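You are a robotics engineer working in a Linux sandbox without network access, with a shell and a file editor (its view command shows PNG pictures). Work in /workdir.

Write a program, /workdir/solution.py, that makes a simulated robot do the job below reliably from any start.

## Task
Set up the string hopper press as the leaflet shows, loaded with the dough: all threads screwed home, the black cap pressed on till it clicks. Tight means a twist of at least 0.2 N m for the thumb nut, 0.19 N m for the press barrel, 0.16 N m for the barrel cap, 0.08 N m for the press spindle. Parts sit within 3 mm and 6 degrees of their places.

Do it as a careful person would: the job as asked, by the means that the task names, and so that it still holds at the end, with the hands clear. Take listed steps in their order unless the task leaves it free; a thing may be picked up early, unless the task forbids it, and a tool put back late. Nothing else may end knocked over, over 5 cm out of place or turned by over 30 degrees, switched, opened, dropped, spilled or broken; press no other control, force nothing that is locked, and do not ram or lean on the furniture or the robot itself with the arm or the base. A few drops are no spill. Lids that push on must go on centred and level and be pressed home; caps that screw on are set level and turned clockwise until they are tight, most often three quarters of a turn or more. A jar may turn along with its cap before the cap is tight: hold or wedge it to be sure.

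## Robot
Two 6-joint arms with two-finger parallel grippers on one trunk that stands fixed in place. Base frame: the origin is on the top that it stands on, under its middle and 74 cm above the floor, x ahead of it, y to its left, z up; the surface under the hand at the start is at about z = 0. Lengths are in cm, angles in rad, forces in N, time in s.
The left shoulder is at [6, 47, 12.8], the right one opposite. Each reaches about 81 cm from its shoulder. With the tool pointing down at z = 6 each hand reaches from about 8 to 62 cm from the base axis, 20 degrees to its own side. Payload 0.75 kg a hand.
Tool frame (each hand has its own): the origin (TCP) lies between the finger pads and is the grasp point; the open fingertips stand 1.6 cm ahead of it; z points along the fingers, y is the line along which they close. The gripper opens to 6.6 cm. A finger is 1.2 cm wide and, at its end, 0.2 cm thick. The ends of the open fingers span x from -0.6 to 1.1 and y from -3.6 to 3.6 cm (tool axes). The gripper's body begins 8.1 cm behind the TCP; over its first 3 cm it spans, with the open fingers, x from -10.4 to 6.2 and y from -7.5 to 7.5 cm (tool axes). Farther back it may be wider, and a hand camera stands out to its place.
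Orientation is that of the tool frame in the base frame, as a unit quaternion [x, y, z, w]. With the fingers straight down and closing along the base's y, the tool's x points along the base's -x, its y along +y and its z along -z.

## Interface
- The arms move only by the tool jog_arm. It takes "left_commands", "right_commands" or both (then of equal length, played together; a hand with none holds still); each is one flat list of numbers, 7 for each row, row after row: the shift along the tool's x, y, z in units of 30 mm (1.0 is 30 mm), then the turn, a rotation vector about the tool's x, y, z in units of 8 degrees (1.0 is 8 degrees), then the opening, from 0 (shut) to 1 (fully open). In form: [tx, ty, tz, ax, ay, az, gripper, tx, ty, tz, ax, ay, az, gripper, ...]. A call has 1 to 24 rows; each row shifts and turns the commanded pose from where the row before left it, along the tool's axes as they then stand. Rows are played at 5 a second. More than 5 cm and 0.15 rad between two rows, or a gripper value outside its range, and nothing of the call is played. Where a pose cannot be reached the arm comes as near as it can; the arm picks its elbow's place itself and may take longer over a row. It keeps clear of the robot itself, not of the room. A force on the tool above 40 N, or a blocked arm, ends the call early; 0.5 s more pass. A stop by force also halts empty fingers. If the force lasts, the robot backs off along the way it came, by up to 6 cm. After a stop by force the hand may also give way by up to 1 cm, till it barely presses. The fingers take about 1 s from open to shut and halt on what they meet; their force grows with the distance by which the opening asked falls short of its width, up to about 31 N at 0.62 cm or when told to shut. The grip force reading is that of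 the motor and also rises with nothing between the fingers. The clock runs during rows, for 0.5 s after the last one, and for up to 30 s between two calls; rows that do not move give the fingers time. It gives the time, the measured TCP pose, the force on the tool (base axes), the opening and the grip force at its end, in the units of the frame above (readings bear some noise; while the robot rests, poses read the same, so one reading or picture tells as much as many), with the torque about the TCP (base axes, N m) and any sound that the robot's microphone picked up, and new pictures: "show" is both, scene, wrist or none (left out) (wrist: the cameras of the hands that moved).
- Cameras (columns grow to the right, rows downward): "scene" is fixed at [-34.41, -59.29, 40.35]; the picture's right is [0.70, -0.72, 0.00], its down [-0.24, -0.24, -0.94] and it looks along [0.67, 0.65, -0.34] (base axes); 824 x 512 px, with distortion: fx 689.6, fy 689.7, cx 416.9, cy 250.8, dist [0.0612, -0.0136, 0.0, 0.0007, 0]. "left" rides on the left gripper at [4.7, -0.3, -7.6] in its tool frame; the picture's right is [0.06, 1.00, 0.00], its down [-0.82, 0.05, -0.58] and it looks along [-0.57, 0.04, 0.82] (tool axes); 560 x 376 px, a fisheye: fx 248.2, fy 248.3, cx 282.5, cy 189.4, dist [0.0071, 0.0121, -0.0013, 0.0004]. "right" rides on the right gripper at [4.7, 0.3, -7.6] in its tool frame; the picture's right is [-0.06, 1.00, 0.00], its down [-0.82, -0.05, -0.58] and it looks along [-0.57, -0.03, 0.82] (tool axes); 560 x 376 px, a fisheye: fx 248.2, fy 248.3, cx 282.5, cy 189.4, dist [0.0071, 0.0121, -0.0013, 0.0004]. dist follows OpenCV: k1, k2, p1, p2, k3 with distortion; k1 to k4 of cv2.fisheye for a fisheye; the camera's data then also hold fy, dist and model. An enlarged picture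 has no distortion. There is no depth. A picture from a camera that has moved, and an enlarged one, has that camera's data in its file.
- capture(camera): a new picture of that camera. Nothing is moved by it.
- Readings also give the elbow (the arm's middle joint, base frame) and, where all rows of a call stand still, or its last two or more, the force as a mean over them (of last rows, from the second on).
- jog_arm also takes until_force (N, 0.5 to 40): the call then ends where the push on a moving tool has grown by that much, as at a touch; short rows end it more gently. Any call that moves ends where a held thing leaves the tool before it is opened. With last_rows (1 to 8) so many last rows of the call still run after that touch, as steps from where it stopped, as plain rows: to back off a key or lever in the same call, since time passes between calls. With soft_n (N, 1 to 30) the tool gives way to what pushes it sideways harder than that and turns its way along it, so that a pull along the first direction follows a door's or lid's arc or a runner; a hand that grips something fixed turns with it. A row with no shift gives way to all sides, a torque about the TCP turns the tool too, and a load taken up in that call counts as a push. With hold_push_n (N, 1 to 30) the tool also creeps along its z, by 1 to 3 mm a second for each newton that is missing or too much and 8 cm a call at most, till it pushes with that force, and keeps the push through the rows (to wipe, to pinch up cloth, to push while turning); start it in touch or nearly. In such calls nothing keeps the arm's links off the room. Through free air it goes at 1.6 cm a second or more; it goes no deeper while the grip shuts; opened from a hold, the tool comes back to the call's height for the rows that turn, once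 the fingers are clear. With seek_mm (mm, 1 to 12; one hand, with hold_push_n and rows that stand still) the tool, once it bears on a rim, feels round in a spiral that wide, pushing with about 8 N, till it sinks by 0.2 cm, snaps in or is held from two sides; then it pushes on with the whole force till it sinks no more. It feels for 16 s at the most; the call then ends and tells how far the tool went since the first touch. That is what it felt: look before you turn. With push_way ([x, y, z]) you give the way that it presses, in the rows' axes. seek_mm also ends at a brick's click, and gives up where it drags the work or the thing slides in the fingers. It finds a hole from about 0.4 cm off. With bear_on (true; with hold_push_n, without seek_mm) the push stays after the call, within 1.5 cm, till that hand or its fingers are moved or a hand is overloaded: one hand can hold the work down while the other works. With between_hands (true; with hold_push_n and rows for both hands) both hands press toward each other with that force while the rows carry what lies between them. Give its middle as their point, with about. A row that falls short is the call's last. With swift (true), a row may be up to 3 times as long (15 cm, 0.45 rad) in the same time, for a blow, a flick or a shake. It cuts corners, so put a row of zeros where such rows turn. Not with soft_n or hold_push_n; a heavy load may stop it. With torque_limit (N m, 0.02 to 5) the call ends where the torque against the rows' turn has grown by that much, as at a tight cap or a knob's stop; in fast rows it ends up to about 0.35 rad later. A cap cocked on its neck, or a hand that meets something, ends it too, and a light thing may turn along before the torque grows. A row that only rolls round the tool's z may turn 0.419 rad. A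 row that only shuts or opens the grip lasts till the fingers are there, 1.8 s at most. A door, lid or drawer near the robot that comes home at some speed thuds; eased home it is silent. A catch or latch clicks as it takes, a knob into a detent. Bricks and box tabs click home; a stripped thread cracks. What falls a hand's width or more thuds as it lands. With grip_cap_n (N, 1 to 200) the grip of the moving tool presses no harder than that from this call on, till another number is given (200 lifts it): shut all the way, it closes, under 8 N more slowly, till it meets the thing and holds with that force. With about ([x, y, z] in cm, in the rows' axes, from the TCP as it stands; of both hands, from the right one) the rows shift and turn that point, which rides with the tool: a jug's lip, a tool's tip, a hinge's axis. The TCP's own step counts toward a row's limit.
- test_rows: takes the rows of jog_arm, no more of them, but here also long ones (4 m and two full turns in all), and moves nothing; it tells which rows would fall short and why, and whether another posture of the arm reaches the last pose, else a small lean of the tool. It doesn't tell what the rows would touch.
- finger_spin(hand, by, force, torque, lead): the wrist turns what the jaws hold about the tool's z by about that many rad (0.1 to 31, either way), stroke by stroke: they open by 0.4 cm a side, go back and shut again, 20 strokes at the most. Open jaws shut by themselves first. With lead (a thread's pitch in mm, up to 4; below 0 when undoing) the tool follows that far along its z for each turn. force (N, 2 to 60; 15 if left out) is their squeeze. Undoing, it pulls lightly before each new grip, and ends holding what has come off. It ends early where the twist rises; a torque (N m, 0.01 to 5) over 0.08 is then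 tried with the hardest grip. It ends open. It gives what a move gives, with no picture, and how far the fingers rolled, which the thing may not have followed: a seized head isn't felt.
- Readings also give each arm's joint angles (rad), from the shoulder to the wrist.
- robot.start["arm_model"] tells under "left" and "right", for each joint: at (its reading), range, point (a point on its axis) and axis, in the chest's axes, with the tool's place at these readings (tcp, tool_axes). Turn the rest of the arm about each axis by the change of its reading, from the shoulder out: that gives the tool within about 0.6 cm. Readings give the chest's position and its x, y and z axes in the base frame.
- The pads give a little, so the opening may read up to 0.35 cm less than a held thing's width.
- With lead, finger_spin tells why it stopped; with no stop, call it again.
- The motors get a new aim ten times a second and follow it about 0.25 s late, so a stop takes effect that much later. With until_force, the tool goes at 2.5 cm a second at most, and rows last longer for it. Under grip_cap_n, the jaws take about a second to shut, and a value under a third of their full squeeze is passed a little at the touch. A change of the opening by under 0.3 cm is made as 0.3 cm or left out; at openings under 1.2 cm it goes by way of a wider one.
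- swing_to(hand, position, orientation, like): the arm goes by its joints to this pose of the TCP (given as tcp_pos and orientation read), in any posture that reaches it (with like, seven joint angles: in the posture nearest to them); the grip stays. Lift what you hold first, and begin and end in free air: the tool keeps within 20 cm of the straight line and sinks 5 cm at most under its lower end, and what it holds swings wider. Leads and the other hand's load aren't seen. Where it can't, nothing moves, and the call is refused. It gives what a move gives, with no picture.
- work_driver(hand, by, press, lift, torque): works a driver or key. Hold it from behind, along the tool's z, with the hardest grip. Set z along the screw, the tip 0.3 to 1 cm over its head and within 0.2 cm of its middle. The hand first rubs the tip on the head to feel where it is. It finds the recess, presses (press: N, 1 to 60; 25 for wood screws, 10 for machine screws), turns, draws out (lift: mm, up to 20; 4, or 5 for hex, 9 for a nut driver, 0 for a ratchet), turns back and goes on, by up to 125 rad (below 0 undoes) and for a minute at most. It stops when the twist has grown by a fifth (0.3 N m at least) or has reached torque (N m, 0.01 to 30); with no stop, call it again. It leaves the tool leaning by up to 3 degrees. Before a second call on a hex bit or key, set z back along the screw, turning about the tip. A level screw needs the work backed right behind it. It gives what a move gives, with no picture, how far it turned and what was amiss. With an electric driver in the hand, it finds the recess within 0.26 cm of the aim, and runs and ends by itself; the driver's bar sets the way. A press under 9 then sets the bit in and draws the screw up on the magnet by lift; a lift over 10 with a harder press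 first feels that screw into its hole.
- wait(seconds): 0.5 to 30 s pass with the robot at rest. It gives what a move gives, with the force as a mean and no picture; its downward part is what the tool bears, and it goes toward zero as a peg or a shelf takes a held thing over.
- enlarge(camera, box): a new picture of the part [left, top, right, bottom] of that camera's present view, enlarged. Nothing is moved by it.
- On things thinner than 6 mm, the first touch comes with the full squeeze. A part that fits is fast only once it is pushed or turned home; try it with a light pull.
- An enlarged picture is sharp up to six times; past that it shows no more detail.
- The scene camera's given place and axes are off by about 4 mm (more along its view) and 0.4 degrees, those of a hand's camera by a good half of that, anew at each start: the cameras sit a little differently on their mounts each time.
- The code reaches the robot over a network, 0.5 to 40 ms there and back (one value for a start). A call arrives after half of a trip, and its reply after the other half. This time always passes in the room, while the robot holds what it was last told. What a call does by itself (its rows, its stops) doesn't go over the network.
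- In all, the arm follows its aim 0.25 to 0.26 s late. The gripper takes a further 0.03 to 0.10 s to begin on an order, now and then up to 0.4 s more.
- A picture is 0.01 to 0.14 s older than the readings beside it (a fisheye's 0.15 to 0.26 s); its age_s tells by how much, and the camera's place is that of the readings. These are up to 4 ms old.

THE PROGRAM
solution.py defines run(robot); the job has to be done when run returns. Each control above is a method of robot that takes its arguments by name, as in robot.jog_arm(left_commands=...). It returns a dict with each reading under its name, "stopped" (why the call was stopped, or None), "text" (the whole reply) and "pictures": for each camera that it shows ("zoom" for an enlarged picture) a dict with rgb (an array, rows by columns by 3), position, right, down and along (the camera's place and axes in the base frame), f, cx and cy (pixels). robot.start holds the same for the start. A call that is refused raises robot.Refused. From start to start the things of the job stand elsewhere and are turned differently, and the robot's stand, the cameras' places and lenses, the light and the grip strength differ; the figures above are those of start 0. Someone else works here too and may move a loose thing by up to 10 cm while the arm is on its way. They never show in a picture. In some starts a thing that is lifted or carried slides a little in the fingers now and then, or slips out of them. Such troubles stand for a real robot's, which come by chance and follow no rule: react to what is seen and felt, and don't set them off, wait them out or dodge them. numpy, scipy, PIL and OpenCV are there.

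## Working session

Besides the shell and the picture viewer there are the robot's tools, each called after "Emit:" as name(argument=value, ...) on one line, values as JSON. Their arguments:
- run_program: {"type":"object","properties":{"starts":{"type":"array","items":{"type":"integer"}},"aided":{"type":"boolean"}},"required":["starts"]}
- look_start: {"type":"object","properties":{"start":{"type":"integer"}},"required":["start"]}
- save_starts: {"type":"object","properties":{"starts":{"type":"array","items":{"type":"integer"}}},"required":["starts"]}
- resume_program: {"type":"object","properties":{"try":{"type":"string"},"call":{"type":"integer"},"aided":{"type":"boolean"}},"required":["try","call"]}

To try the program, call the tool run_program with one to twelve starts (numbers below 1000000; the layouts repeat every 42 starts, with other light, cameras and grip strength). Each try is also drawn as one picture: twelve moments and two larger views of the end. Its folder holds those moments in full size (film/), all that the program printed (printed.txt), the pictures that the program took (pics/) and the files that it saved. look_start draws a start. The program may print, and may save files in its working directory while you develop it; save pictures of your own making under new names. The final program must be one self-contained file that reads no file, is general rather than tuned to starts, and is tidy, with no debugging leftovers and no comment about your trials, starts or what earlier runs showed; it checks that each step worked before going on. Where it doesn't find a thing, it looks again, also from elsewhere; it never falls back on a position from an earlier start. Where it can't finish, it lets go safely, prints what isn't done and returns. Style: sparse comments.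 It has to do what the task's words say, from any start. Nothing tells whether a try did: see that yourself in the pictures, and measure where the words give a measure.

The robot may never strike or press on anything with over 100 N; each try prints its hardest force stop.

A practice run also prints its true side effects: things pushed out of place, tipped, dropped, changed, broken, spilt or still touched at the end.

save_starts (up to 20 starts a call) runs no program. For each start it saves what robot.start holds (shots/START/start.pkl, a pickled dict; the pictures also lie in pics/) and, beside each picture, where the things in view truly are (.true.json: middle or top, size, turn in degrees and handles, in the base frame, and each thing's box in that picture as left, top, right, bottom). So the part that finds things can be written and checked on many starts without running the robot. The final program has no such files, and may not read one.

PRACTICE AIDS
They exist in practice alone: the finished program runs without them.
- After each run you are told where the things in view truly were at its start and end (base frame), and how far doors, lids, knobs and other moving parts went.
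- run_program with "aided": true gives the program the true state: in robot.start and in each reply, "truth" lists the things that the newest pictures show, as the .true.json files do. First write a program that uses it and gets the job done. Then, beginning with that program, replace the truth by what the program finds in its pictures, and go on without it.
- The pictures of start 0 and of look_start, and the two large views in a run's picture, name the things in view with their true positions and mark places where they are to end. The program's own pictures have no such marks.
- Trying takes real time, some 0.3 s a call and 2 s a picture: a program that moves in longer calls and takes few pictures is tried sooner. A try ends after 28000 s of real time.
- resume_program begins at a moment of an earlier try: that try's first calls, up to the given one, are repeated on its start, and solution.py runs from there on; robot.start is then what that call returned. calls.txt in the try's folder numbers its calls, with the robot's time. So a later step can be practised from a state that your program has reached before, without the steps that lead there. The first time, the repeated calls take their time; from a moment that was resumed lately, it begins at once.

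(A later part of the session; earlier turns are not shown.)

```bash
cd /workdir && cat src/h_hands.py src/i_base.py
```

```text
# ---------------------------------------------------------------- taking, setting down and screwing

Grip = namedtuple("Grip", "height leaning_height width past force")
GRIPS = {
    **{name: Grip(0.75, 0.7, 4.0, 0.4, 20) for name in [*NESTS, "steel disc"]},
    "saucer": Grip(1.6, 1.6, 0.1, 0.4, 31), "bridge": Grip(0.24, 0.24, 5.58, 0.6, 31),
    "nut": Grip(1.2, 1.2, 2.75, 0.85, 31), "dough": Grip(3.2, 2.8, 3.0, 1.0, 3), "barrel": Grip(7.5, 4.6, 4.8, 0.9, 31),
    "piston": Grip(2.4, 2.2, 1.38, 0.45, 31), "cap": Grip(2.6, 2.6, 2.57, 0.6, 31),
    "spindle": Grip(5.07, 5.07, 2.76, 0.7, 31), "wheel": Grip(1.2, 1.2, 2.61, 0.4, 31),
    "black cap": Grip(0.8, 0.8, 2.0, 0.45, 31),
}
Thread = namedtuple("Thread", "pitch length tight")
THREADS = {"nut": Thread(0.125, 0.77, 0.2), "barrel": Thread(0.2, 0.62, 0.19), "cap": Thread(0.2, 0.6, 0.16),
           "spindle": Thread(0.4, 2.05, 0.08)}
TIPS, PAD_MIDDLE, STROKE = 1.55, 0.36, 2.85
FLIP = np.diag([-1.0, 1, -1, 1])


def grasps(kind, leans):
    """Tool frames in a part's own frame, and what speaks against each."""
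    grip, frames, drawbacks = GRIPS[kind], [], []
    for lean in leans:
        place = shift(z=grip.leaning_height if abs(lean) > 20 else grip.height)
        if kind == "saucer":
            place = shift(0, 4.44) @ place @ spin(-15 * DEG, X)
        pad = shift(-0.07 if kind in THREADS and not lean else -PAD_MIDDLE, 0, grip.past - TIPS)
        for back in (0, min(0.5, grip.past - 0.1)):
            for half in (0, np.pi) if kind == "saucer" else (0,):
                for roll in (0, np.pi) if kind == "bridge" else np.arange(24) * np.pi / 12:
                    frames.append(spin(roll) @ place @ spin(lean * DEG, Y) @ FLIP @ spin(half) @ pad @ shift(z=-back))
                    drawbacks.append(abs(lean) / 15 + 2.5 * (back > 0))
    return np.array(frames), np.array(drawbacks)


def likenesses(kind):
    """The turns that leave a part looking the same."""
    folds = FOLDS[kind] if kind in FOLDS and kind != "spindle" else 24
    return np.array([spin(2 * np.pi * k / folds) for k in range(folds)])


def approach_gap(kind, leaving=False):
    return min(GRIPS[kind].width + (0.55 if leaving and kind == "piston" else 1.7 if kind == "dough" else 1.3), WIDEST)


def in_line(thing):
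    """Whether a roll of the wrist turns the load about its own axis."""
    middle = carry(thing.in_hand, (0, 0, GRIPS[thing.kind].height))
    return angle_between(thing.in_hand[:3, 2], -Z) < 2 * DEG and norm(middle[:2] - (0.07, 0)) < 0.15


class Hands:
    def __init__(self, room, eyes):
        self.room, self.eyes = room, eyes

    def costs(self, arm, poses, lift):
        """Joints and strain for tool poses that also have to be reached from `lift` cm above."""
        q, reached = arm.solve(poses)
        above = poses.copy()
        above[..., 2, 3] += lift
        high, also = arm.solve(above)
        good = reached & also & (abs(high - q).max(-1) < 0.8) & (poses[..., 2, 2] < -0.4) & (abs(poses[..., 2, 1]) < 0.75)
        return q, np.where(good, np.maximum(strain(q), strain(high)), np.inf)

    def room_for(self, arm, pose, kind, solids, links=True, leaving=False):
        """How clear the open hand stays on its way in to a pose."""
        q, reached = arm.solve([pose @ shift(z=-back) for back in (0, 1.2, 3.5)])
        return self.room.clearance(arm, q, hand_balls(approach_gap(kind, leaving)), solids, 1.0, links).min() if reached.all() else -1

    def room_to_take(self, arm, thing, pose, grasp, solids):
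        own = self.room_for(arm, pose @ grasp, thing.kind, thing.shape.placed(pose), False) + 0.3
        return own if own < 0 else min(own, self.room_for(arm, pose @ grasp, thing.kind, solids))

    def plan(self, thing, pose, goals, leans, lift):
        """The best arm and grasp for taking a thing that lies at a pose to one of the goals."""
        frames, drawbacks = grasps(thing.kind, leans)
        goals = (np.asarray(goals)[:, None] @ likenesses(thing.kind)).reshape(-1, 4, 4)
        options = []
        for arm in self.room.arms:
            taking = self.costs(arm, pose @ frames, 3.0)[1] + drawbacks
            for k in np.flatnonzero(np.isfinite(taking)):
                setting = self.costs(arm, goals @ frames[k], lift)[1]
                if np.isfinite(setting).any():
                    options.append((taking[k] + setting.min(), arm, frames[k], setting))
        there, best = self.room.solids([thing]), None
        for cost, arm, grasp, setting in sorted(options, key=lambda option: option[0]):
            if best and cost > best[0]:
                break
            space = self.room_to_take(arm, thing, pose, grasp, there)
            for k in np.argsort(setting)[:12] if space > 0.05 else []:
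                if np.isfinite(setting[k]) and self.room_for(arm, goals[k] @ grasp, thing.kind, there, True, True) > -0.1:
                    cost += setting[k] - setting.min() + 4 * max(0.6 - space, 0)
                    if not best or cost < best[0]:
                        best = cost, arm, grasp, goals[k]
                    break
        return best

    def ease(self, arm, thing, pose, lean, lift):
        """The least cost of holding a thing at a pose with one lean of the hand."""
        frames, drawbacks = grasps(thing.kind, [lean])
        costs, solids = self.costs(arm, pose @ frames, lift)[1] + drawbacks / 2, self.room.solids([thing])
        for k in np.argsort(costs):
            if np.isfinite(costs[k]) and self.room_to_take(arm, thing, pose, frames[k], solids) > 0.05:
                return costs[k]
        return np.inf

    def holds(self, arm, kind):
        return abs(arm.gap - GRIPS[kind].width) < 0.45 and not arm.slipped

    def close(self, arm, thing):
        grip, held = GRIPS[thing.kind], inverse(arm.tool()) @ thing.pose
        arm.slipped = False
        arm.grip(grip.width - 0.1 if thing.kind == "dough" else 0, grip.force, 2)
        if not self.holds(arm, thing.kind):
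            arm.grip(approach_gap(thing.kind, True), rows=2)
            raise Trouble(f"the fingers missed the {thing.name}")
        if thing.kind != "saucer":
            held[1, 3] -= carry(held, (0, 0, grip.height))[1]
        thing.lose()
        arm.load, thing.in_hand = thing, held

    def take(self, arm, thing, grasp):
        """Measures the thing from just above it, closes the fingers on it and lifts it."""
        self.room.make_way(arm)
        arm.grip(max(approach_gap(thing.kind), 4.5), 200)
        for _ in range(3):
            before = thing.pose
            self.room.travel(arm, arm.solve(thing.pose @ grasp @ shift(z=-3.5))[0])
            arm.rest()
            self.eyes.loose_thing(arm, thing)
            grasp = grasp if thing.kind == "bridge" else unspun(thing.pose, before) @ grasp
            if norm(difference(thing.pose @ grasp, before @ grasp)[:3]) < 1.2:
                break
        goal = thing.pose @ grasp
        arm.opening = approach_gap(thing.kind) / WIDEST
        arm.line(goal @ shift(z=-1.6))
        arm.settle(goal @ shift(z=-1.6), (0, 0, 1), 0.2, 0.5, 0.03, 4, goal[:3, 2])
        arm.line(goal @ shift(z=-0.1), 0.5)
        arm.settle(goal, (0, 0, 1), 0.06 if thing.kind in THREADS else 0.12, 0.1, 0.02, 10, goal[:3, 2])
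        arm.rest()
        self.close(arm, thing)
        note("grip", arm, goal)
        arm.line(moved(arm.tool(), 3.0 * Z), 1.0)
        arm.rest()
        self.eyes.held_thing(arm)

    def placing(self, arm, goal, lift, wound=False):
        """Of all the turns of the load that look the same at the goal, the one the arm manages best."""
        thing, solids = arm.load, self.room.solids()
        poses = goal @ likenesses(thing.kind) @ inverse(thing.in_hand)
        q, cost = self.costs(arm, poses, lift)
        cost = cost + (abs(q[:, 5] + 2.5) if wound else norm((q - arm.q) * LEVERS, axis=1) / 100)
        space = np.array([self.room_for(arm, pose, thing.kind, solids, True, True) if np.isfinite(c) else -1
                          for pose, c in zip(poses, cost)])
        if space.max() < -0.25:
            raise Trouble(f"the {thing.name} cannot be set down as it is held")
        return likenesses(thing.kind)[np.argmin(np.where(space < -0.25, np.inf, cost - 4 * np.minimum(space, 0.6)))]

    def lower(self, arm, goal, heights, across=0.05):
        """Brings the load down over its goal, lining it up at each of the heights."""
        back, foot = inverse(arm.load.in_hand), arm.load.in_hand[:3, 3]
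        for height in heights:
            arm.line(moved(goal, height * Z) @ back, 0.6)
            arm.settle(moved(goal, height * Z) @ back, foot, across, 0.15, 0.012)

    def height_over(self, arm, goal):
        return (arm.tool() @ arm.load.in_hand)[2, 3] - goal[2, 3]

    def sink(self, arm, goal, slack):
        """Presses the load lightly into its place, stirring it where it sticks."""
        back, rock = inverse(arm.load.in_hand), 0.5 * (arm.load.kind == "wheel")
        for press, stir in ((0.05, 0), (0.3, 0), (0.3, 0.2), (0.4, 0.4)):
            depth = max(self.height_over(arm, goal) - 0.3, 0) if stir else 0
            path = [moved(goal, stir * heading(a) * (a < 7) + (depth - press) * Z) @ spin(rock * stir * np.sin(2 * a) * (a < 7)) @ back
                    for a in np.arange(10 if stir else 1) * 0.8]
            arm.follow(arm.solve(path)[0], 0.25)
            note("sink", arm, goal @ back, press)
            if self.height_over(arm, goal) < slack or arm.clicked:
                break
        arm.rest()
        if self.height_over(arm, goal) > 0.5 and not arm.clicked:
            raise Trouble(f"the {arm.load.name} does not go in")

    def press(self, arm):
        """Pushes the load straight down, harder each time, until it clicks."""
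        start = arm.tool()
        for depth in (0.3, 0.55, 0.8, 1.05):
            if not arm.clicked:
                arm.follow(arm.solve([moved(start, -depth * Z)])[0], 0.15)
                note("press", arm, start, depth)
        arm.rest()
        if not arm.clicked:
            raise Trouble(f"the {arm.load.name} does not click")

    def release(self, arm):
        thing = arm.load
        thing.pose, arm.load = arm.tool() @ thing.in_hand, None
        arm.grip(approach_gap(thing.kind, True), rows=2)

    def back_off(self, arm):
        arm.line(arm.tool() @ shift(z=-3.5), 0.8)
        arm.rest()

    def set_down(self, arm, goal, turn_it=True):
        thing = arm.load
        goal = goal @ self.placing(arm, goal, 3.0) if turn_it else goal
        self.room.travel(arm, arm.solve(moved(goal, 2.5 * Z) @ inverse(thing.in_hand))[0])
        arm.rest()
        if turn_it:
            self.eyes.held_thing(arm)
        self.lower(arm, goal, [0.8], 0.3)
        arm.line(moved(goal, -0.2 * Z) @ inverse(thing.in_hand), 0.25)
        note("down", arm, goal @ inverse(thing.in_hand))
        arm.rest()
        self.release(arm)
        self.back_off(arm)

    def centre_on(self, arm, thing, axis):
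        """Rolls the open hand back, sees the part from two sides on the way, and grips it on the roll axis."""
        grip, views = GRIPS[thing.kind], []
        pose = frame(axis, carry(thing.pose, (0, 0, grip.height))) @ shift(z=-grip.height)
        for roll in (np.pi - STROKE, -STROKE):
            arm.roll(roll - arm.q[5])
            views.append(self.eyes.close_up(arm, thing.shape, pose))
        others = self.eyes.cover([thing])
        fit = match(views, thing.shape, spins(thing.kind, pose), 0.2, (0.004, 0.004, 0.1), others)
        note("regrip", arm, fit, pose, views[-1], thing.shape, others)
        if fit.score < 0.2:
            raise Trouble(f"the {thing.name} is not seen between the fingers")
        thing.pose, tool = fit.pose, arm.tool()
        goal = frame(swing(tool[:3, 2], -axis[:, 2]) @ tool[:3, :3], carry(fit.pose, (0, 0, grip.height)))
        goal = goal @ shift(-0.07, 0, grip.past - TIPS)
        if norm(difference(goal, tool)[:3]) > 0.8:
            arm.line(goal, 0.5)
        arm.settle(goal, (0, 0, 1), 0.06, 0.15, 0.015)
        note("centred", arm, goal)
        arm.rest()
        self.close(arm, thing)

    def stroke(self, arm, sink):
        """Turns the load clockwise as far as the wrist goes, bearing down on it; tells whether it got stiff."""
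        for part in (0.5, 1.0):
            arm.follow(arm.solve([moved(arm.tool(), -sink / 2 * Z)])[0], 0.3)
            start = arm.q[5]
            stiff = arm.roll(part * (STROKE - start), 0.3, torque_limit=0.1)
            arm.load.turns += (arm.q[5] - start) / (2 * np.pi)
            note("stroke", arm, stiff)
            if stiff:
                return True
        return False

    def tighten(self, arm, tight):
        """Turns on in small steps; tells whether the twist passed `tight` with a margin."""
        twists = []
        while len(twists) < 12 and arm.q[5] < 3.0:
            arm.roll(0.025)
            twists.append(arm.twist)
            note("tighten", arm, len(twists))
            if np.mean(twists[-2:]) > 1.6 * tight + 0.12 and len(twists) > 1:
                break
        arm.roll(-max(twists[-1], 0) / 10)
        return np.mean(sorted(twists)[-3:]) > tight + 0.03

    def screw(self, arm, thing, goal):
        """Screws a part that sits on its thread down until it is tight."""
        thread = THREADS[thing.kind]
        for _ in range(int(thread.length / thread.pitch * 1.3) + 6):
            if not arm.load:
                self.centre_on(arm, thing, goal[:3, :3])
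            try:
                stiff = self.stroke(arm, thread.pitch) and arm.q[5] < 2.6
                deep = self.height_over(arm, goal) < 0.25 or thing.turns * thread.pitch > 0.7 * thread.length
                thing.tight = stiff and deep and self.tighten(arm, thread.tight)
                note("height", arm, self.height_over(arm, goal), thing.turns)
                arm.rest()
            finally:
                self.release(arm)
                thing.seat = inverse(self.room.base) @ thing.pose
            arm.sync()
            if thing.tight:
                return self.back_off(arm)
        raise Trouble(f"the {thing.name} does not get tight")


# ---------------------------------------------------------------- bringing the base within reach

DRAG_SPREAD = 12.0
RIM = np.concatenate(np.linspace(square(1), np.roll(square(1), -1, 0), 10, endpoint=False)) * (10.5, 9.4)


def planar(pose):
    return np.array([[*pose[:2, 3], np.arctan2(pose[1, 0], pose[0, 0])]])


def spots(states, points):
    """Where points of the base lie for each state (x, y, yaw)."""
    c, s = np.cos(states[..., 2:]), np.sin(states[..., 2:])
    x, y = np.transpose(points)[:2]
    return np.stack([states[..., :1] + c * x - s * y, states[..., 1:2] + s * x + c * y], -1)


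def dragged(states, posts, steps):
    """How the base slides and turns when a post is moved by a step; also the line of the pull."""
    lever = spots(states, [post[:2, 3] for post in POSTS])[np.arange(len(states)), posts] - states[:, :2]
    lever = lever[:, ::-1] * (-1, 1)
    swerve = (lever * steps).sum(1, keepdims=True) / (DRAG_SPREAD ** 2 + (lever ** 2).sum(1, keepdims=True))
    return states + np.c_[steps - swerve * lever, swerve], steps - swerve * lever


def awkwardness(room, states):
    """How hard it is for the arms to work at the press."""
    points = spots(states, [M[:2, 3] for M in [AXIS] + POSTS])
    left, right = (norm(points - arm.shoulder[:2], axis=-1) for arm in room.arms)
    over = lambda reach, most: np.maximum(reach - most, 0)
    return (2 * over(np.minimum(left[:, 0], right[:, 0]), 47.0) + 0.25 * over(right[:, 0], 48)
            + 0.25 * over(left[:, 1:], 54).sum(1) + over(np.minimum(left, right), 54).sum(1))


def floor_plan(room, things):
    """A function that gives the distance from points on the table to the nearest obstacle."""
    cells = np.ones((400, 400), np.uint8)
    cell = lambda points: np.round((np.asarray(points)[..., :2] + (20, 50)) * 4).astype(np.int32)
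    outlines = [circle(5.6), carry(room.anchor, [(54, -16, 0), (54, 29, 0), (70, 29, 0), (70, -16, 0)])]
    outlines += [carry(room.anchor, Shape(board).corners) for board in BOARDS]
    outlines += [carry(thing.pose, surface_balls(thing.shape)[:, :3]) for thing in things]
    for points in outlines:
        cv2.fillConvexPoly(cells, cv2.convexHull(cell(points)), 0)
    distance = cv2.distanceTransform(cells, cv2.DIST_L2, 5) / 4
    return lambda points: distance[tuple(np.clip(cell(points), 0, 399).T[::-1])].T


def plan_pulls(room, banned):
    """Pulls (post, step) that slide the base to a good place; the first is unlike the banned ones."""
    space = floor_plan(room, [thing for thing in room.things.values() if thing.seat is None and thing.pose is not None])
    states = planar(room.base)
    tight = min(space(spots(states, RIM)).min() - 0.25, 0.9)
    posts, ways = np.repeat([0, 1], 24), np.tile(circle(1.5), (2, 1))
    plans, spent = [[]], np.zeros(1)
    best = awkwardness(room, states)[0], []
    for _ in range(6):
        parent, action = np.divmod(np.arange(len(states) * 48), 48)
        now, cost, grown = states[parent], spent[parent] + 0.6, []
        for length in range(1, 9):
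            now = dragged(now, posts[action], ways[action])[0]
            gap = space(spots(now, RIM)).min(1)
            cost = cost + 0.02 + 0.02 * length * np.maximum(2.0 - gap, 0) ** 2
            for post, step in banned if plans == [[]] else []:
                gap[(posts[action] == post) & (norm(ways[action] * length - step, axis=1) < 2.5)] = -1
            now, cost, parent, action = (a[gap > tight] for a in (now, cost, parent, action))
            grown.append((now, cost, parent, action, np.full(len(now), length)))
        now, cost, parent, action, length = (np.concatenate(column) for column in zip(*grown))
        if not len(now):
            break
        total = cost + awkwardness(room, now)
        order = np.argsort(total)
        order = order[np.sort(np.unique(np.round(now[order] / (1.5, 1.5, 0.15)), axis=0, return_index=True)[1])][:120]
        plans = [plans[parent[k]] + [(posts[action[k]], ways[action[k]] * length[k])] for k in order]
        states, spent = now[order], cost[order]
        if total[order[0]] < best[0]:
            best = total[order[0]], plans[0]
    return best[1]


def hold_on_post(room, post, step):
    """An arm and its pose for a pull, with the fingers closing along the line of the pull; also that line."""
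    line = unit(np.r_[dragged(planar(room.base), [post], step[None])[1][0], 0])
    step, solids, options = np.r_[step, 0], room.solids(), []
    grip = POSTS[post] @ shift(z=4.6)
    for arm in room.arms:
        for sign in (-1, 1):
            for lean in range(-45, 46, 15):
                axes = turn(line * lean * DEG) @ np.array([cross(sign * line, -Z), sign * line, -Z]).T
                pose = frame(axes, carry(room.base @ grip, (0, 0, 0))) @ shift(-PAD_MIDDLE, 0, -0.6)
                q, reached = arm.solve([pose, moved(pose, 6 * Z), moved(pose, 1.2 * step), moved(pose, step + 6 * Z)])
                if reached.all() and np.ptp(q, axis=0).max() < 1.5:
                    space = min(room.clearance(arm, q[:2], hand_balls(3.6), solids).min() + 0.5,
                                room.clearance(arm, q[2:], hand_balls(3.6), room.solids(["base"])).min())
                    if space > 0.7:
                        options.append((strain(q).max() + abs(lean) / 30 + norm((q[1] - arm.q) * LEVERS) / 60, arm, pose))
    return (*min(options, key=lambda option: option[0])[1:], line) if options else None


def pull_post(room, eyes, post, step, arm, pose, line):
    relative, step = inverse(room.base) @ pose, np.r_[step, 0]
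    room.make_way(arm)
    arm.grip(WIDEST)
    room.travel(arm, arm.solve(moved(pose, 6 * Z))[0])
    arm.rest()
    eyes.station(arm)
    pose = room.base @ relative
    arm.opening = 3.6 / WIDEST
    arm.line(moved(pose, 5.5 * Z))
    arm.line(pose, 1.0)
    arm.settle(pose, (0, 0, 1), 0.15, 0.4, 0.04, 5)
    arm.grip(0, 200, 2)
    eyes.base_lost = True
    start = arm.tool()[:3, 3]
    for _ in range(3):
        left = step - (arm.tool()[:3, 3] - start) * (1, 1, 0)
        if left @ unit(step) < 0.4 or arm.gap < 1.0:
            break
        arm.line(moved(pose, step + 1.5 * line + (left if _ else 0)), 0.8)
        note("pull", arm, moved(pose, step))
    arm.rest(2)
    done, state = (arm.tool()[:3, 3] - start)[None, :2], planar(room.base)
    arm.grip(3.6, rows=2)
    arm.line(moved(arm.tool(), 6 * Z), 1.2)
    for _ in range(8):
        state = dragged(state, [post], done / 8)[0]
    room.set_base(shift(*state[0, :2]) @ spin(state[0, 2]))
    arm.grip(WIDEST)
    room.travel(arm, vantage(room, arm, carry(room.base, (0, 0, 3)), (2.5, 0, 14)))
    arm.rest()
    eyes.station(arm, 1.5)


def bring_base(room, eyes):
    """Slides the base by its posts to where an arm can work straight over the top of the press."""
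    for _ in range(8):
        room.make_way(None)
        banned, hold = [], None
        while not hold:
            pulls = plan_pulls(room, banned)
            if not pulls or len(banned) > 30:
                return
            hold = hold_on_post(room, *pulls[0])
            banned.append(pulls[0])
        pull_post(room, eyes, *pulls[0], *hold)
```

```bash
cd /workdir && cat src/j_job.py dev/aid.py
```

```text
# ---------------------------------------------------------------- the job

LEANS = (0, 15, -15, 30, -30, 45, -45, 55, -55)
ALL_LEANS = LEANS + (70, -70, 90, -90, 110, -110, 135, -135)
# a part's home (on the base, or on the spindle), what it goes onto, and the height and radius of that mouth
Step = namedtuple("Step", "name home mate entry radius")
STEPS = [
    *[Step(name, home, None, 0.3, 2.4) for name, home in NESTS.items()],
    Step("saucer", AXIS @ shift(z=PLATE), None, 0.3, 4.0),
    Step("bridge", AXIS @ shift(z=POST_TOP), None, 2.0, 7.5),
    Step("first nut", POSTS[0] @ shift(z=7.48), None, 1.52, 0.8),
    Step("second nut", POSTS[1] @ shift(z=7.48), None, 1.52, 0.8),
    Step("steel disc", AXIS @ shift(z=7.91), "bridge", 0.5, 2.3),
    Step("dough", AXIS @ shift(z=8.19), "steel disc", 0.8, 2.0),
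    Step("barrel", AXIS @ shift(z=7.48), "bridge", 0.93, 2.5),
    Step("piston", AXIS @ shift(z=12.99), "barrel", 3.03, 2.3),
    Step("cap", AXIS @ shift(z=14.9), "barrel", 1.12, 2.4),
    Step("spindle", AXIS @ shift(z=15.93), "cap", 2.3, 1.0),
    Step("wheel", shift(z=5.77), "spindle", 1.56, 1.2),
    Step("black cap", shift(z=7.35), "spindle", 0.95, 1.0),
]
OVERHEAD = {"barrel": 5.5, "wheel": 2.5}
CLICK_TRAVEL = 0.22


class Job:
    def __init__(self, robot):
        self.arms = []
        self.arms += [Arm(robot, hand, self.arms) for hand in ("left", "right")]
        self.room = Room(self.arms)
        self.eyes = Eyes(self.room)
        self.finder, self.hands = Finder(self.room, self.eyes), Hands(self.room, self.eyes)

    def study_base(self, arm):
        """Looks at the base from several sides to learn the arm's faults."""
        room, eyes, views = self.room, self.eyes, []
        room.make_way(arm)
        for k in range(12):
            want = downward(2.4 * k, (0, 25, 40)[k % 3] * DEG, 1.7 * k)
            distance = (18, 12, 14, 22)[k % 4]
            q = vantage(room, arm, carry(room.base, (0, 0, 3)), (4.7 - 0.15 * distance, 0, distance), (0, 15, 30, 45),
                        lambda M: 6 * norm(M[:, :3, :3] - want, axis=(1, 2)), 2.5)
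            if q is None or len(views) == 6:
                continue
            room.travel(arm, q)
            arm.rest()
            view, rough = arm.picture(), max(2.5 / (1 + len(views)) ** 1.5, 0.6)
            fit = match([view], BASE, [room.base], rough, 0.04 * rough)
            fit = refine([view], BASE, fit.pose, belief(fit.pose, 3, 0.15), 2)
            note("study", arm, fit, room.base)
            if fit.score > 0.45:
                views.append(view)
                eyes.sightings.add(view, fit)
                room.set_base(eyes.sightings.solve())
        if len(views) < 4:
            raise Trouble("the base is not seen well enough")
        return views

    def get_bearings(self):
        """Learns the faults of the arms, and where the base, the furniture and the parts are."""
        room = self.room
        for arm in self.arms:
            room.make_way(None)
            if not any(arm.sight_fingers() for _ in self.finder.rolled(arm, arm.q, arm.q[5] + np.array([0, 1, -1, 2]))):
                raise Trouble(f"the {arm.hand} fingers are not seen")
        views = [arm.picture() for arm in self.arms]
        self.eyes.sightings = Sightings(self.arms)
        views += self.finder.find_base((33, 2), np.arange(40) * np.pi / 20)
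        for arm in self.arms:
            views += self.study_base(arm)
        room.anchor = find_boards([view.arm.masked(view, view.q, view.gap) for view in views])
        room.things = {step.name: Thing(step.name, "nut" if "nut" in step.name else step.name) for step in STEPS}
        self.finder.survey()
        room.unseen = []

    def free_spots(self, thing, R, spacing):
        """Poses with the axes R on the boards and the table, and how much room each has round it."""
        room, rim = self.room, (OUTLINES[thing.kind] - thing.shape.middle) @ R.T
        points = np.mgrid[8:52:spacing, -42:48:spacing, 0:1].reshape(3, -1).T
        reach = norm(rim[:, :2], axis=1).max()
        edges = Shape(*BOARDS).placed(room.anchor).distance(points + 0.45 * Z, 12.0)
        inside = np.array([Block(b.low + (reach + 0.8, reach + 0.8, -1), b.high - (reach + 0.8, reach + 0.8, 0))
                           .distance(carry(inverse(room.anchor), points)) < 0 for b in BOARDS]).any(0)
        points[inside, 2] = 0.9
        others = Shape(*room.trunk.pieces, *Shape(*FURNITURE.pieces[2:]).placed(room.anchor).pieces, *room.loose([thing]))
        space = others.distance(points + 0.5 * Z, 15.0) - reach
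        good = (inside | (edges > reach + 0.8)) & (space > 1.5)
        origins = points[good] - rim[:, 2].min() * Z - R @ thing.shape.middle
        return np.reshape([frame(R, origin) for origin in origins], (-1, 4, 4)), np.minimum(space[good], 5.0)

    def relay(self, thing, goal, leans, lift):
        """Stands or lays a thing down where an arm can take it on to its goal."""
        hands, resting = self.hands, LOOKS[thing.kind].resting
        found = [self.free_spots(thing, np.eye(3), 2.0)] if 0 in resting else []
        found += [self.free_spots(thing, about_z(a) @ about_y(slant * DEG), 4.0)
                  for slant in resting if 45 < slant < 100 for a in np.arange(12) * np.pi / 6]
        spots, space = (np.concatenate(column) for column in zip(*found))
        balls, floor = hand_balls(approach_gap(thing.kind)), floor_height(self.room, spots[:, :3] @ np.r_[thing.shape.middle, 1])[0]
        first, second = np.full((2, len(spots)), 40.0)
        for arm in self.arms:
            for lean in ALL_LEANS:
                taking = hands.ease(arm, thing, thing.pose, lean, 3.0)
                ending = hands.ease(arm, thing, goal, lean, lift) if lean in leans else np.inf
                if np.isfinite(min(taking, ending)):
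                    poses = spots[:, None] @ grasps(thing.kind, [lean])[0][::3]
                    lowest = poses[..., 2, 3] + (poses[..., 2, :3] @ balls[:, :3].T - balls[:, 3]).min(-1)
                    there = np.where(lowest > floor[:, None] + 0.1, hands.costs(arm, poses, 3.0)[1], np.inf).min(1)
                    first, second = np.minimum(first, taking + there), np.minimum(second, ending + there)
        cost = 2 * first + second - space + 2 * (spots[:, 2, 2] < 0.9) + norm(spots[:, :3, 3] - thing.middle(), axis=1) / 20
        plans = []
        for _ in range(25):
            spot = spots[cost.argmin()]
            cost += 2 * (norm(spots[:, :3, 3] - spot[:3, 3], axis=1) < 7) * (spots[:, :3, 2] @ spot[:3, 2] > 0.8)
            plan = hands.plan(thing, thing.pose, [spot], ALL_LEANS, 3.0)
            if plan and hands.plan(thing, spot, [goal], leans, lift):
                plans = [plan]
                break
            plans += [plan] if plan else []
        if not plans:
            raise Trouble(f"no arm can take the {thing.name}")
        _, arm, grasp, spot = plans[0]
        note("relay", arm, spot[:3, 3], spot[:3, 2])
        hands.take(arm, thing, grasp)
        hands.set_down(arm, spot)

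    def put_aside(self, arm):
        """Lays a badly held load down on a free spot."""
        thing, solids = arm.load, self.room.solids()
        held = (arm.tool() @ thing.in_hand)[:3, :3]
        for R in (swing(held[:, 2], Z) @ held, held, (FLIP @ thing.in_hand)[:3, :3]):
            found = [self.free_spots(thing, about_z(a) @ R, 4.0) for a in np.arange(8) * np.pi / 4]
            spots, space = (np.concatenate(column) for column in zip(*found))
            poses = spots @ inverse(thing.in_hand)
            cost = self.hands.costs(arm, poses, 3.0)[1] - space + norm(poses[:, :3, 3] - arm.tool()[:3, 3], axis=1) / 15
            for k in np.argsort(cost)[:40]:
                if np.isfinite(cost[k]) and self.hands.room_for(arm, poses[k], thing.kind, solids) > 0.05:
                    self.hands.set_down(arm, spots[k], False)
                    return thing.lose()
        raise Trouble(f"there is no place to put the {thing.name} down")

    def home(self, step):
        return self.room.things["spindle"].seat @ step.home if step.mate == "spindle" else step.home

    def fetch(self, thing, step):
        """Gets a part into the hand that can put it in its place."""
        lift, leans = OVERHEAD.get(step.name, step.entry) + 2.0, LEANS[:5] if step.mate == "spindle" else LEANS
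        for _ in range(4):
            self.finder.locate(thing)
            goal, poses = self.room.base @ self.home(step), [thing.pose]
            if thing.kind == "dough":
                poses.append(turned(thing.pose, np.pi * thing.pose[:3, 0], thing.shape.middle))
                poses.sort(key=tilt)
            for some in ([0], leans):
                for thing.pose in poses:
                    plan = self.hands.plan(thing, thing.pose, [goal], some, lift)
                    if plan:
                        self.hands.take(plan[1], thing, plan[2])
                        return plan[1]
            thing.pose = poses[0]
            self.relay(thing, goal, leans, lift)
        raise Trouble(f"the {thing.name} could not be brought to the press")

    def line_up(self, arm, step):
        """Holds the load just over the mouth of its seat; returns its home on the base and in the room."""
        room, eyes, hands, thing = self.room, self.eyes, self.hands, arm.load
        room.make_way(arm)
        top, seat = OVERHEAD.get(step.name, step.entry), self.home(step)
        seat = seat @ hands.placing(arm, room.base @ seat, top + 2.0, thing.kind in THREADS and in_line(thing))
        mouth = seat @ shift(z=step.entry)
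        points = carry(room.base @ mouth, np.c_[circle(step.radius), np.zeros(24)])
        room.travel(arm, eyes.outlook(arm, room.base @ seat @ shift(z=top + 2.0) @ inverse(thing.in_hand), points))
        arm.rest()
        eyes.station(arm)
        goal = eyes.mate(arm, room.things.get(step.mate), mouth[:3, 3], max(step.radius + 1.5, 4.0)) @ seat
        eyes.held_thing(arm)
        room.travel(arm, arm.solve(moved(goal, (top + 1.5) * Z) @ inverse(thing.in_hand))[0], 1.5)
        hands.lower(arm, goal, [top + 0.25], 0.05 if top == step.entry else 0.1)
        return seat, goal

    def insert(self, arm, step, doubt):
        """Puts the load in its place; where it is held in line with its thread, screws it on at once."""
        hands, thing, thread = self.hands, arm.load, THREADS.get(arm.load.kind)
        seat, goal = self.line_up(arm, step)
        if doubt < 3:
            self.eyes.check_hold(arm)
        if step.name in OVERHEAD:
            hands.lower(arm, goal, np.arange(OVERHEAD[step.name] - 1.5, step.entry + 1, -1.5), 0.1)
            hands.lower(arm, goal, [step.entry + 0.25])
        short = thread.length if thread else CLICK_TRAVEL * (thing.kind == "black cap")
        if step.entry - short > 1.0:
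            hands.lower(arm, goal, [step.entry - 0.6], 0.1)
        arm.clicked, thing.turns = False, 0.0
        try:
            hands.sink(arm, moved(goal, short * Z), 0.2 if step.entry - short < 0.6 else 0.35)
            if thing.kind == "black cap":
                hands.press(arm)
        except Trouble:
            if not (thing.kind == "black cap" and arm.clicked):
                raise
        if thread and in_line(thing):
            return hands.screw(arm, thing, goal)
        hands.release(arm)
        thing.seat = seat @ shift(z=short * bool(thread))
        hands.back_off(arm)

    def turn_home(self, step):
        """Puts an open hand straight over a part that sits on its thread, and screws it down."""
        room, thing, options = self.room, self.room.things[step.name], []
        poses = righted(thing.pose) @ grasps(thing.kind, [0])[0][:24]
        for arm in self.arms:
            q, cost = self.hands.costs(arm, poses, 3.5)
            options += [(c + abs(joints[5] - np.pi + STROKE), arm, pose) for joints, c, pose in zip(q, cost, poses)]
        cost, arm, pose = min(options, key=lambda option: option[0])
        if not np.isfinite(cost):
            raise Trouble(f"no arm can turn the {thing.name}")
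        room.make_way(arm)
        arm.grip(approach_gap(thing.kind), 200)
        room.travel(arm, arm.solve(pose @ shift(z=-2.5))[0])
        arm.rest()
        self.eyes.station(arm)
        self.hands.screw(arm, thing, room.base @ step.home)

    def verify(self, step, doubt, short=0.0):
        """Checks by eye that a part sits at its home, or `short` of it; else it counts as loose again."""
        room, thing = self.room, self.room.things[step.name]
        home = self.home(step) @ shift(z=short)
        thing.seat = home @ unspun(home, thing.seat)
        room.set_base(room.base)
        arm = min(self.arms, key=lambda arm: norm(arm.tool()[:3, 3] - thing.middle()))
        seat = self.eyes.seat_of(arm, thing) if norm(arm.tool()[:3, 3] - thing.middle()) < 10 else None
        if seat is None:
            arm, q = self.finder.over(thing.middle(), thing.shape.radius + 4)
            for _ in self.finder.rolled(arm, q, wrap(q[5] + np.array([2.0, -2.0, 0])) * 0.93) if arm else []:
                seat = self.eyes.seat_of(arm, thing)
                if seat is not None:
                    break
        if seat is None and thing.tight:
            return
        if seat is None:
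            thing.lose()
            raise Trouble(f"the {thing.name} is not seen in its place")
        off, yaw = carry(inverse(home) @ seat, thing.shape.middle) - thing.shape.middle, turn_vector(unspun(home, seat))[2]
        yaw = wrap(yaw, 2 * np.pi / FOLDS[thing.kind]) if thing.kind in FOLDS and thing.kind != "spindle" else 0
        faults = (norm(off[:2]) / (0.25 if step.entry < 0.9 else 0.5), abs(off[2]) / (0.45 if step.entry > 0.9 else 0.3),
                  tilt(seat) / (4.5 * DEG), abs(yaw) / ((12 if thing.kind == "wheel" else 4) * DEG))
        note("verify", arm, np.array(faults), off)
        if max(faults) > 1 + 0.2 * doubt:
            thing.pose, thing.seat, thing.tight = room.base @ seat, seat if thing.turns > 1 else None, False
            raise Trouble(f"the {thing.name} does not sit right")
        thing.seat = home @ unspun(home, seat)
        room.set_base(room.base)

    def recover(self, worn):
        """Gets the hands out of tight places, sorts out what they hold, and finds the base if it has gone."""
        for arm in self.arms:
            if arm.load and not self.hands.holds(arm, arm.load.kind):
                arm.load.lose(arm.tool()[:3, 3])
                arm.load = None
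            if not arm.load and arm.gap < 3.5 and arm.opening == 0:
                arm.grip(3.6, 200, 2)
            self.room.withdraw(arm)
            if arm.load and not worn:
                try:
                    arm.rest()
                    self.eyes.held_thing(arm)
                except Trouble:
                    worn = True
            if arm.load and worn:
                self.put_aside(arm)
        if self.eyes.base_lost:
            self.finder.find_base(self.room.base[:2, 3], planar(self.room.base)[0, 2] + np.arange(-5, 6) * 0.15)

    def attempt(self, step, doubt):
        thing = self.room.things[step.name]
        if thing.seat is None:
            holder = next((arm for arm in self.arms if arm.load), None)
            self.insert(holder or self.fetch(thing, step), step, doubt)
        if thing.kind in THREADS and not thing.tight:
            if thing.turns < 0.5:
                self.verify(step, doubt, THREADS[thing.kind].length)
            self.turn_home(step)
        self.verify(step, doubt)

    def persist(self, action, tries):
        """Tries an action again after each trouble; a load that has failed twice is taken anew."""
        failures = 0
        for doubt in range(tries):
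            try:
                if doubt:
                    self.recover(failures > 1)
                    failures *= any(arm.load for arm in self.arms)
                return action(doubt)
            except Trouble as trouble:
                note("TROUBLE", self.arms[0], str(trouble))
                failures += any(arm.load is not None for arm in self.arms)
                if doubt == tries - 1:
                    raise

    def finish(self):
        """Puts down whatever is still held and takes the hands away."""
        for action in (lambda: self.recover(True), lambda: self.room.make_way(None)):
            try:
                action()
            except Trouble as trouble:
                print("While clearing away:", trouble)


def run(robot):
    job, left = Job(robot), list(STEPS)
    try:
        job.persist(lambda doubt: job.get_bearings(), 3)
        job.persist(lambda doubt: bring_base(job.room, job.eyes), 4)
        while left:
            job.persist(lambda doubt: job.attempt(left[0], doubt), 8)
            left.pop(0)
        print("The press is set up.")
    except Trouble as trouble:
        print(f"Stopped: {trouble}. Not in place:", ", ".join(step.name for step in left))
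    job.finish()
# ---- development aids (never part of the final file)
import pickle, time, sys, traceback, resource
KINDS={"steel saucer":"saucer","press bridge":"bridge","steel disc":"steel disc","star disc":"star disc","ribbon disc":"ribbon disc","noodle disc":"noodle disc",
 "dough roll":"dough","press piston":"piston","hand wheel":"wheel","thumb nut":"nut","press barrel":"barrel","barrel cap":"cap","press spindle":"spindle","wheel cap":"black cap","press base":"base"}
LOG=open('log.txt','w',buffering=1);np.set_printoptions(precision=2,suppress=True,linewidth=250)
NOW=dict(t=0,n=0,job=None);TRUTH={};DUMP=True
def log(*a): print('%5.0f #%d'%(NOW['t'],NOW['n']),*a,file=LOG)
def take_truth(T):
    for t in T or []:
        k=KINDS.get(t['name'])
        if k=='nut':
            L=TRUTH.setdefault(k,[]);d=[norm(np.subtract(u['centre'],t['centre'])) for u in L]
            if len(L)<2 and min(d+[9])>1: L.append(t)
            else: L[int(np.argmin(d))]=t
        elif k: TRUTH[k]=[t]
def versus(kind,pose):
    if kind not in TRUTH: return ''
    m=carry(pose,SHAPES[kind].middle if kind!='base' else (0,0,4.5));t=min(TRUTH[kind],key=lambda t:norm(m-t['centre']))
    y=''
    if (kind in FOLDS or kind=='base') and t['tilt']<3: y=' dyaw %.0f'%wrap(np.arctan2(pose[1,0],pose[0,0])/DEG-t['yaw'],360/FOLDS.get(kind,1))
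    return 'ERR %s tilt %.0f/%d%s'%(m-t['centre'],tilt(pose)/DEG,t['tilt'],y)
_call=Arm.call
def _logged(self,name,**k):
    r=_call(self,name,**k);NOW['n']+=1;NOW['t']=r.get('time_s',NOW['t']);take_truth(r.get('truth'))
    t=r['text']
    if r['stopped'] and 'torque grew' not in r['stopped'] or 'as far as' in t or 'heard' in t: log('  !!',(r['stopped'] or '')[:90],[l for l in t.split('\n') if l.startswith('heard') or 'as far' in l])
    return r
Arm.call=_logged
def dstr(A,B,axes=None):
    d=difference(A,B);R=np.eye(3) if axes is None else axes[:3,:3];return '%s %s'%(d[:3]@R,(d[3:]@R/DEG).round(1))
def bare_view(v):
    d=dict(v.__dict__);d['arm']=v.arm.hand;return d
def note(what,arm,*a):
    if what=='found':
        for kind,pose,value in a[0]: log('found',kind,'%.2f'%value,carry(pose,SHAPES[kind].middle).round(),versus(kind,pose))
        if DUMP and a[1]:
            room=NOW['job'].room;W={id(p.wide):bare_view(p.wide) for p,_ in a[1]}
            pickle.dump(dict(anchor=room.anchor,base=room.base,truth=TRUTH,lost=[t.kind for t in NOW['job'].finder.lost()]+[k for k,_,_ in a[0]],wides=W,
               looks=[(id(p.wide),tuple(p)[1:],bare_view(v)) for p,v in a[1]]),open('looks_%04d.pkl'%NOW['n'],'wb'))
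        log('looks',len(a[1]),'cpu %.0f'%time.process_time())
    elif what=='TROUBLE': log('TROUBLE',a[0][:110])
    elif what in('relay','verify'): log(what,arm.hand[0],*a)
    elif isinstance(a[0],Fit):
        kind=what.replace('study ','').replace('seat ','').replace('first ','').replace('second ','');kind='base' if kind in('station','study') else kind
        log(what,arm.hand[0],'%.2f n%d'%(a[0].score,a[0].count),dstr(a[0].pose,a[1],arm.tool() if what.startswith('held') else None),versus(kind,a[0].pose))
        if len(a)>2:
            im=a[2].rgb.copy();im[a[2].free==0]//=2
            for P,c in((a[1],(255,0,255)),(a[0].pose,(0,255,0))):
                for u in outline(a[2],a[3],P,7.,*a[4:])[1]: cv2.circle(im,tuple(int(x*16) for x in u),14,c,-1,cv2.LINE_AA,4)
            cv2.putText(im,'%d %s %.2f'%(NOW['n'],what,a[0].score),(4,22),0,.8,(255,255,255),2)
            f='fit_%04d.jpg'%NOW['n'];cv2.imwrite(f.replace('.jpg','b.jpg') if os.path.exists(f) else f,im[...,::-1])
            if DUMP and what!='mate': pickle.dump(dict(what=what,pose=a[0].pose,guess=a[1],tool=arm.tool(),truth=TRUTH.get(kind),view={k:x for k,x in bare_view(a[2]).items()}),open('fit_%04d.pkl'%NOW['n'],'wb'))
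    elif not isinstance(a[0],np.ndarray): log(what,np.array(a,float),'z %.2f q5 %.2f T %.2f gap %.2f sq %.0f'%(arm.tool()[2,3],arm.q[5],arm.twist,arm.gap,arm.squeeze),arm.force.round())
    else: log(what,arm.hand[0],'off',dstr(arm.tool(),a[0]),'gap %.2f sq %.1f F'%(arm.gap,arm.squeeze),arm.force.round(),*a[1:])
class Proxy:
    def __init__(s,r,start=None): s.r=r;s.Refused=r.Refused;s.start=start or r.start
    def __getattr__(s,n): return getattr(s.r,n)
def save(job,tag):
    S=dict(n=NOW['n'],base=job.room.base,anchor=job.room.anchor,things={n:{k:v for k,v in t.__dict__.items() if k!='shape'} for n,t in job.room.things.items()},
      arms=[dict(bracket=a.bracket,faults=a.faults,aim=a.aim,drift=a.drift,synced=a.synced,opening=a.opening,load=a.load and a.load.name,q=a.q,gap=a.gap) for a in job.arms],start=job.first)
    pickle.dump(S,open('state_%s.pkl'%tag.replace(' ','_'),'wb'));log('SAVED',tag,'cpu %.0f rss %d'%(time.process_time(),resource.getrusage(0).ru_maxrss/1e3))
def restore(robot,run,tag):
    S=pickle.load(open(f'/workdir/runs/{run}/state_{tag.replace(" ","_")}.pkl','rb'))
    job=Job(Proxy(robot,S['start']));job.first=S['start'];room=job.room;room.base,room.anchor,room.unseen=S['base'],S['anchor'],[];NOW['n']=S['n']
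    for n,d in S['things'].items(): t=room.things[n]=Thing(n,d['kind']);t.__dict__.update(d)
    for a,d in zip(job.arms,S['arms']):
        a.__dict__.update(d);a.load=room.things.get(d['load'])
        if type(robot).__name__=='Fake': robot.k[a.hand].q=a.q;robot.put(a.hand,a.bare(a.aim)[0]);robot.state[a.hand+'_finger_gap']=a.gap
        else: a.read(robot.start)
    return job
RESUME=None;UNTIL=None;SKIP=()
def run(robot):
    try:
        left=[s for s in STEPS if s.name not in SKIP];take_truth(robot.start.get('truth'))
        if RESUME:
            NOW['job']=job=restore(robot,*RESUME);left=left[[s.name for s in left].index(RESUME[1]) if RESUME[1]!='base' else 0:]
        else:
            NOW['job']=job=Job(robot);job.first=dict(robot.start)
            job.persist(lambda doubt: job.get_bearings(), 3)
            log('anchor',job.room.anchor[:2,3],'yaw %.1f'%(job.room.anchor[1,0]/DEG),'bridge',[t['centre'] for t in TRUTH.get('bridge',[])],'lost',[t.name for t in job.finder.lost()]);save(job,'base')
        if UNTIL=='base': return
        try:
            if not RESUME or RESUME[1]=='base': job.persist(lambda doubt: bring_base(job.room,job.eyes), 4)
            while left and left[0].name!=UNTIL:
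                log('=====',left[0].name);save(job,left[0].name)
                job.persist(lambda doubt: job.attempt(left[0], doubt), 8);left.pop(0)
            log('DONE')
        except Trouble as e: log('GAVE UP',e);print('gave up',left[0].name)
        job.finish()
    except Exception: log(traceback.format_exc());print('crash')
```

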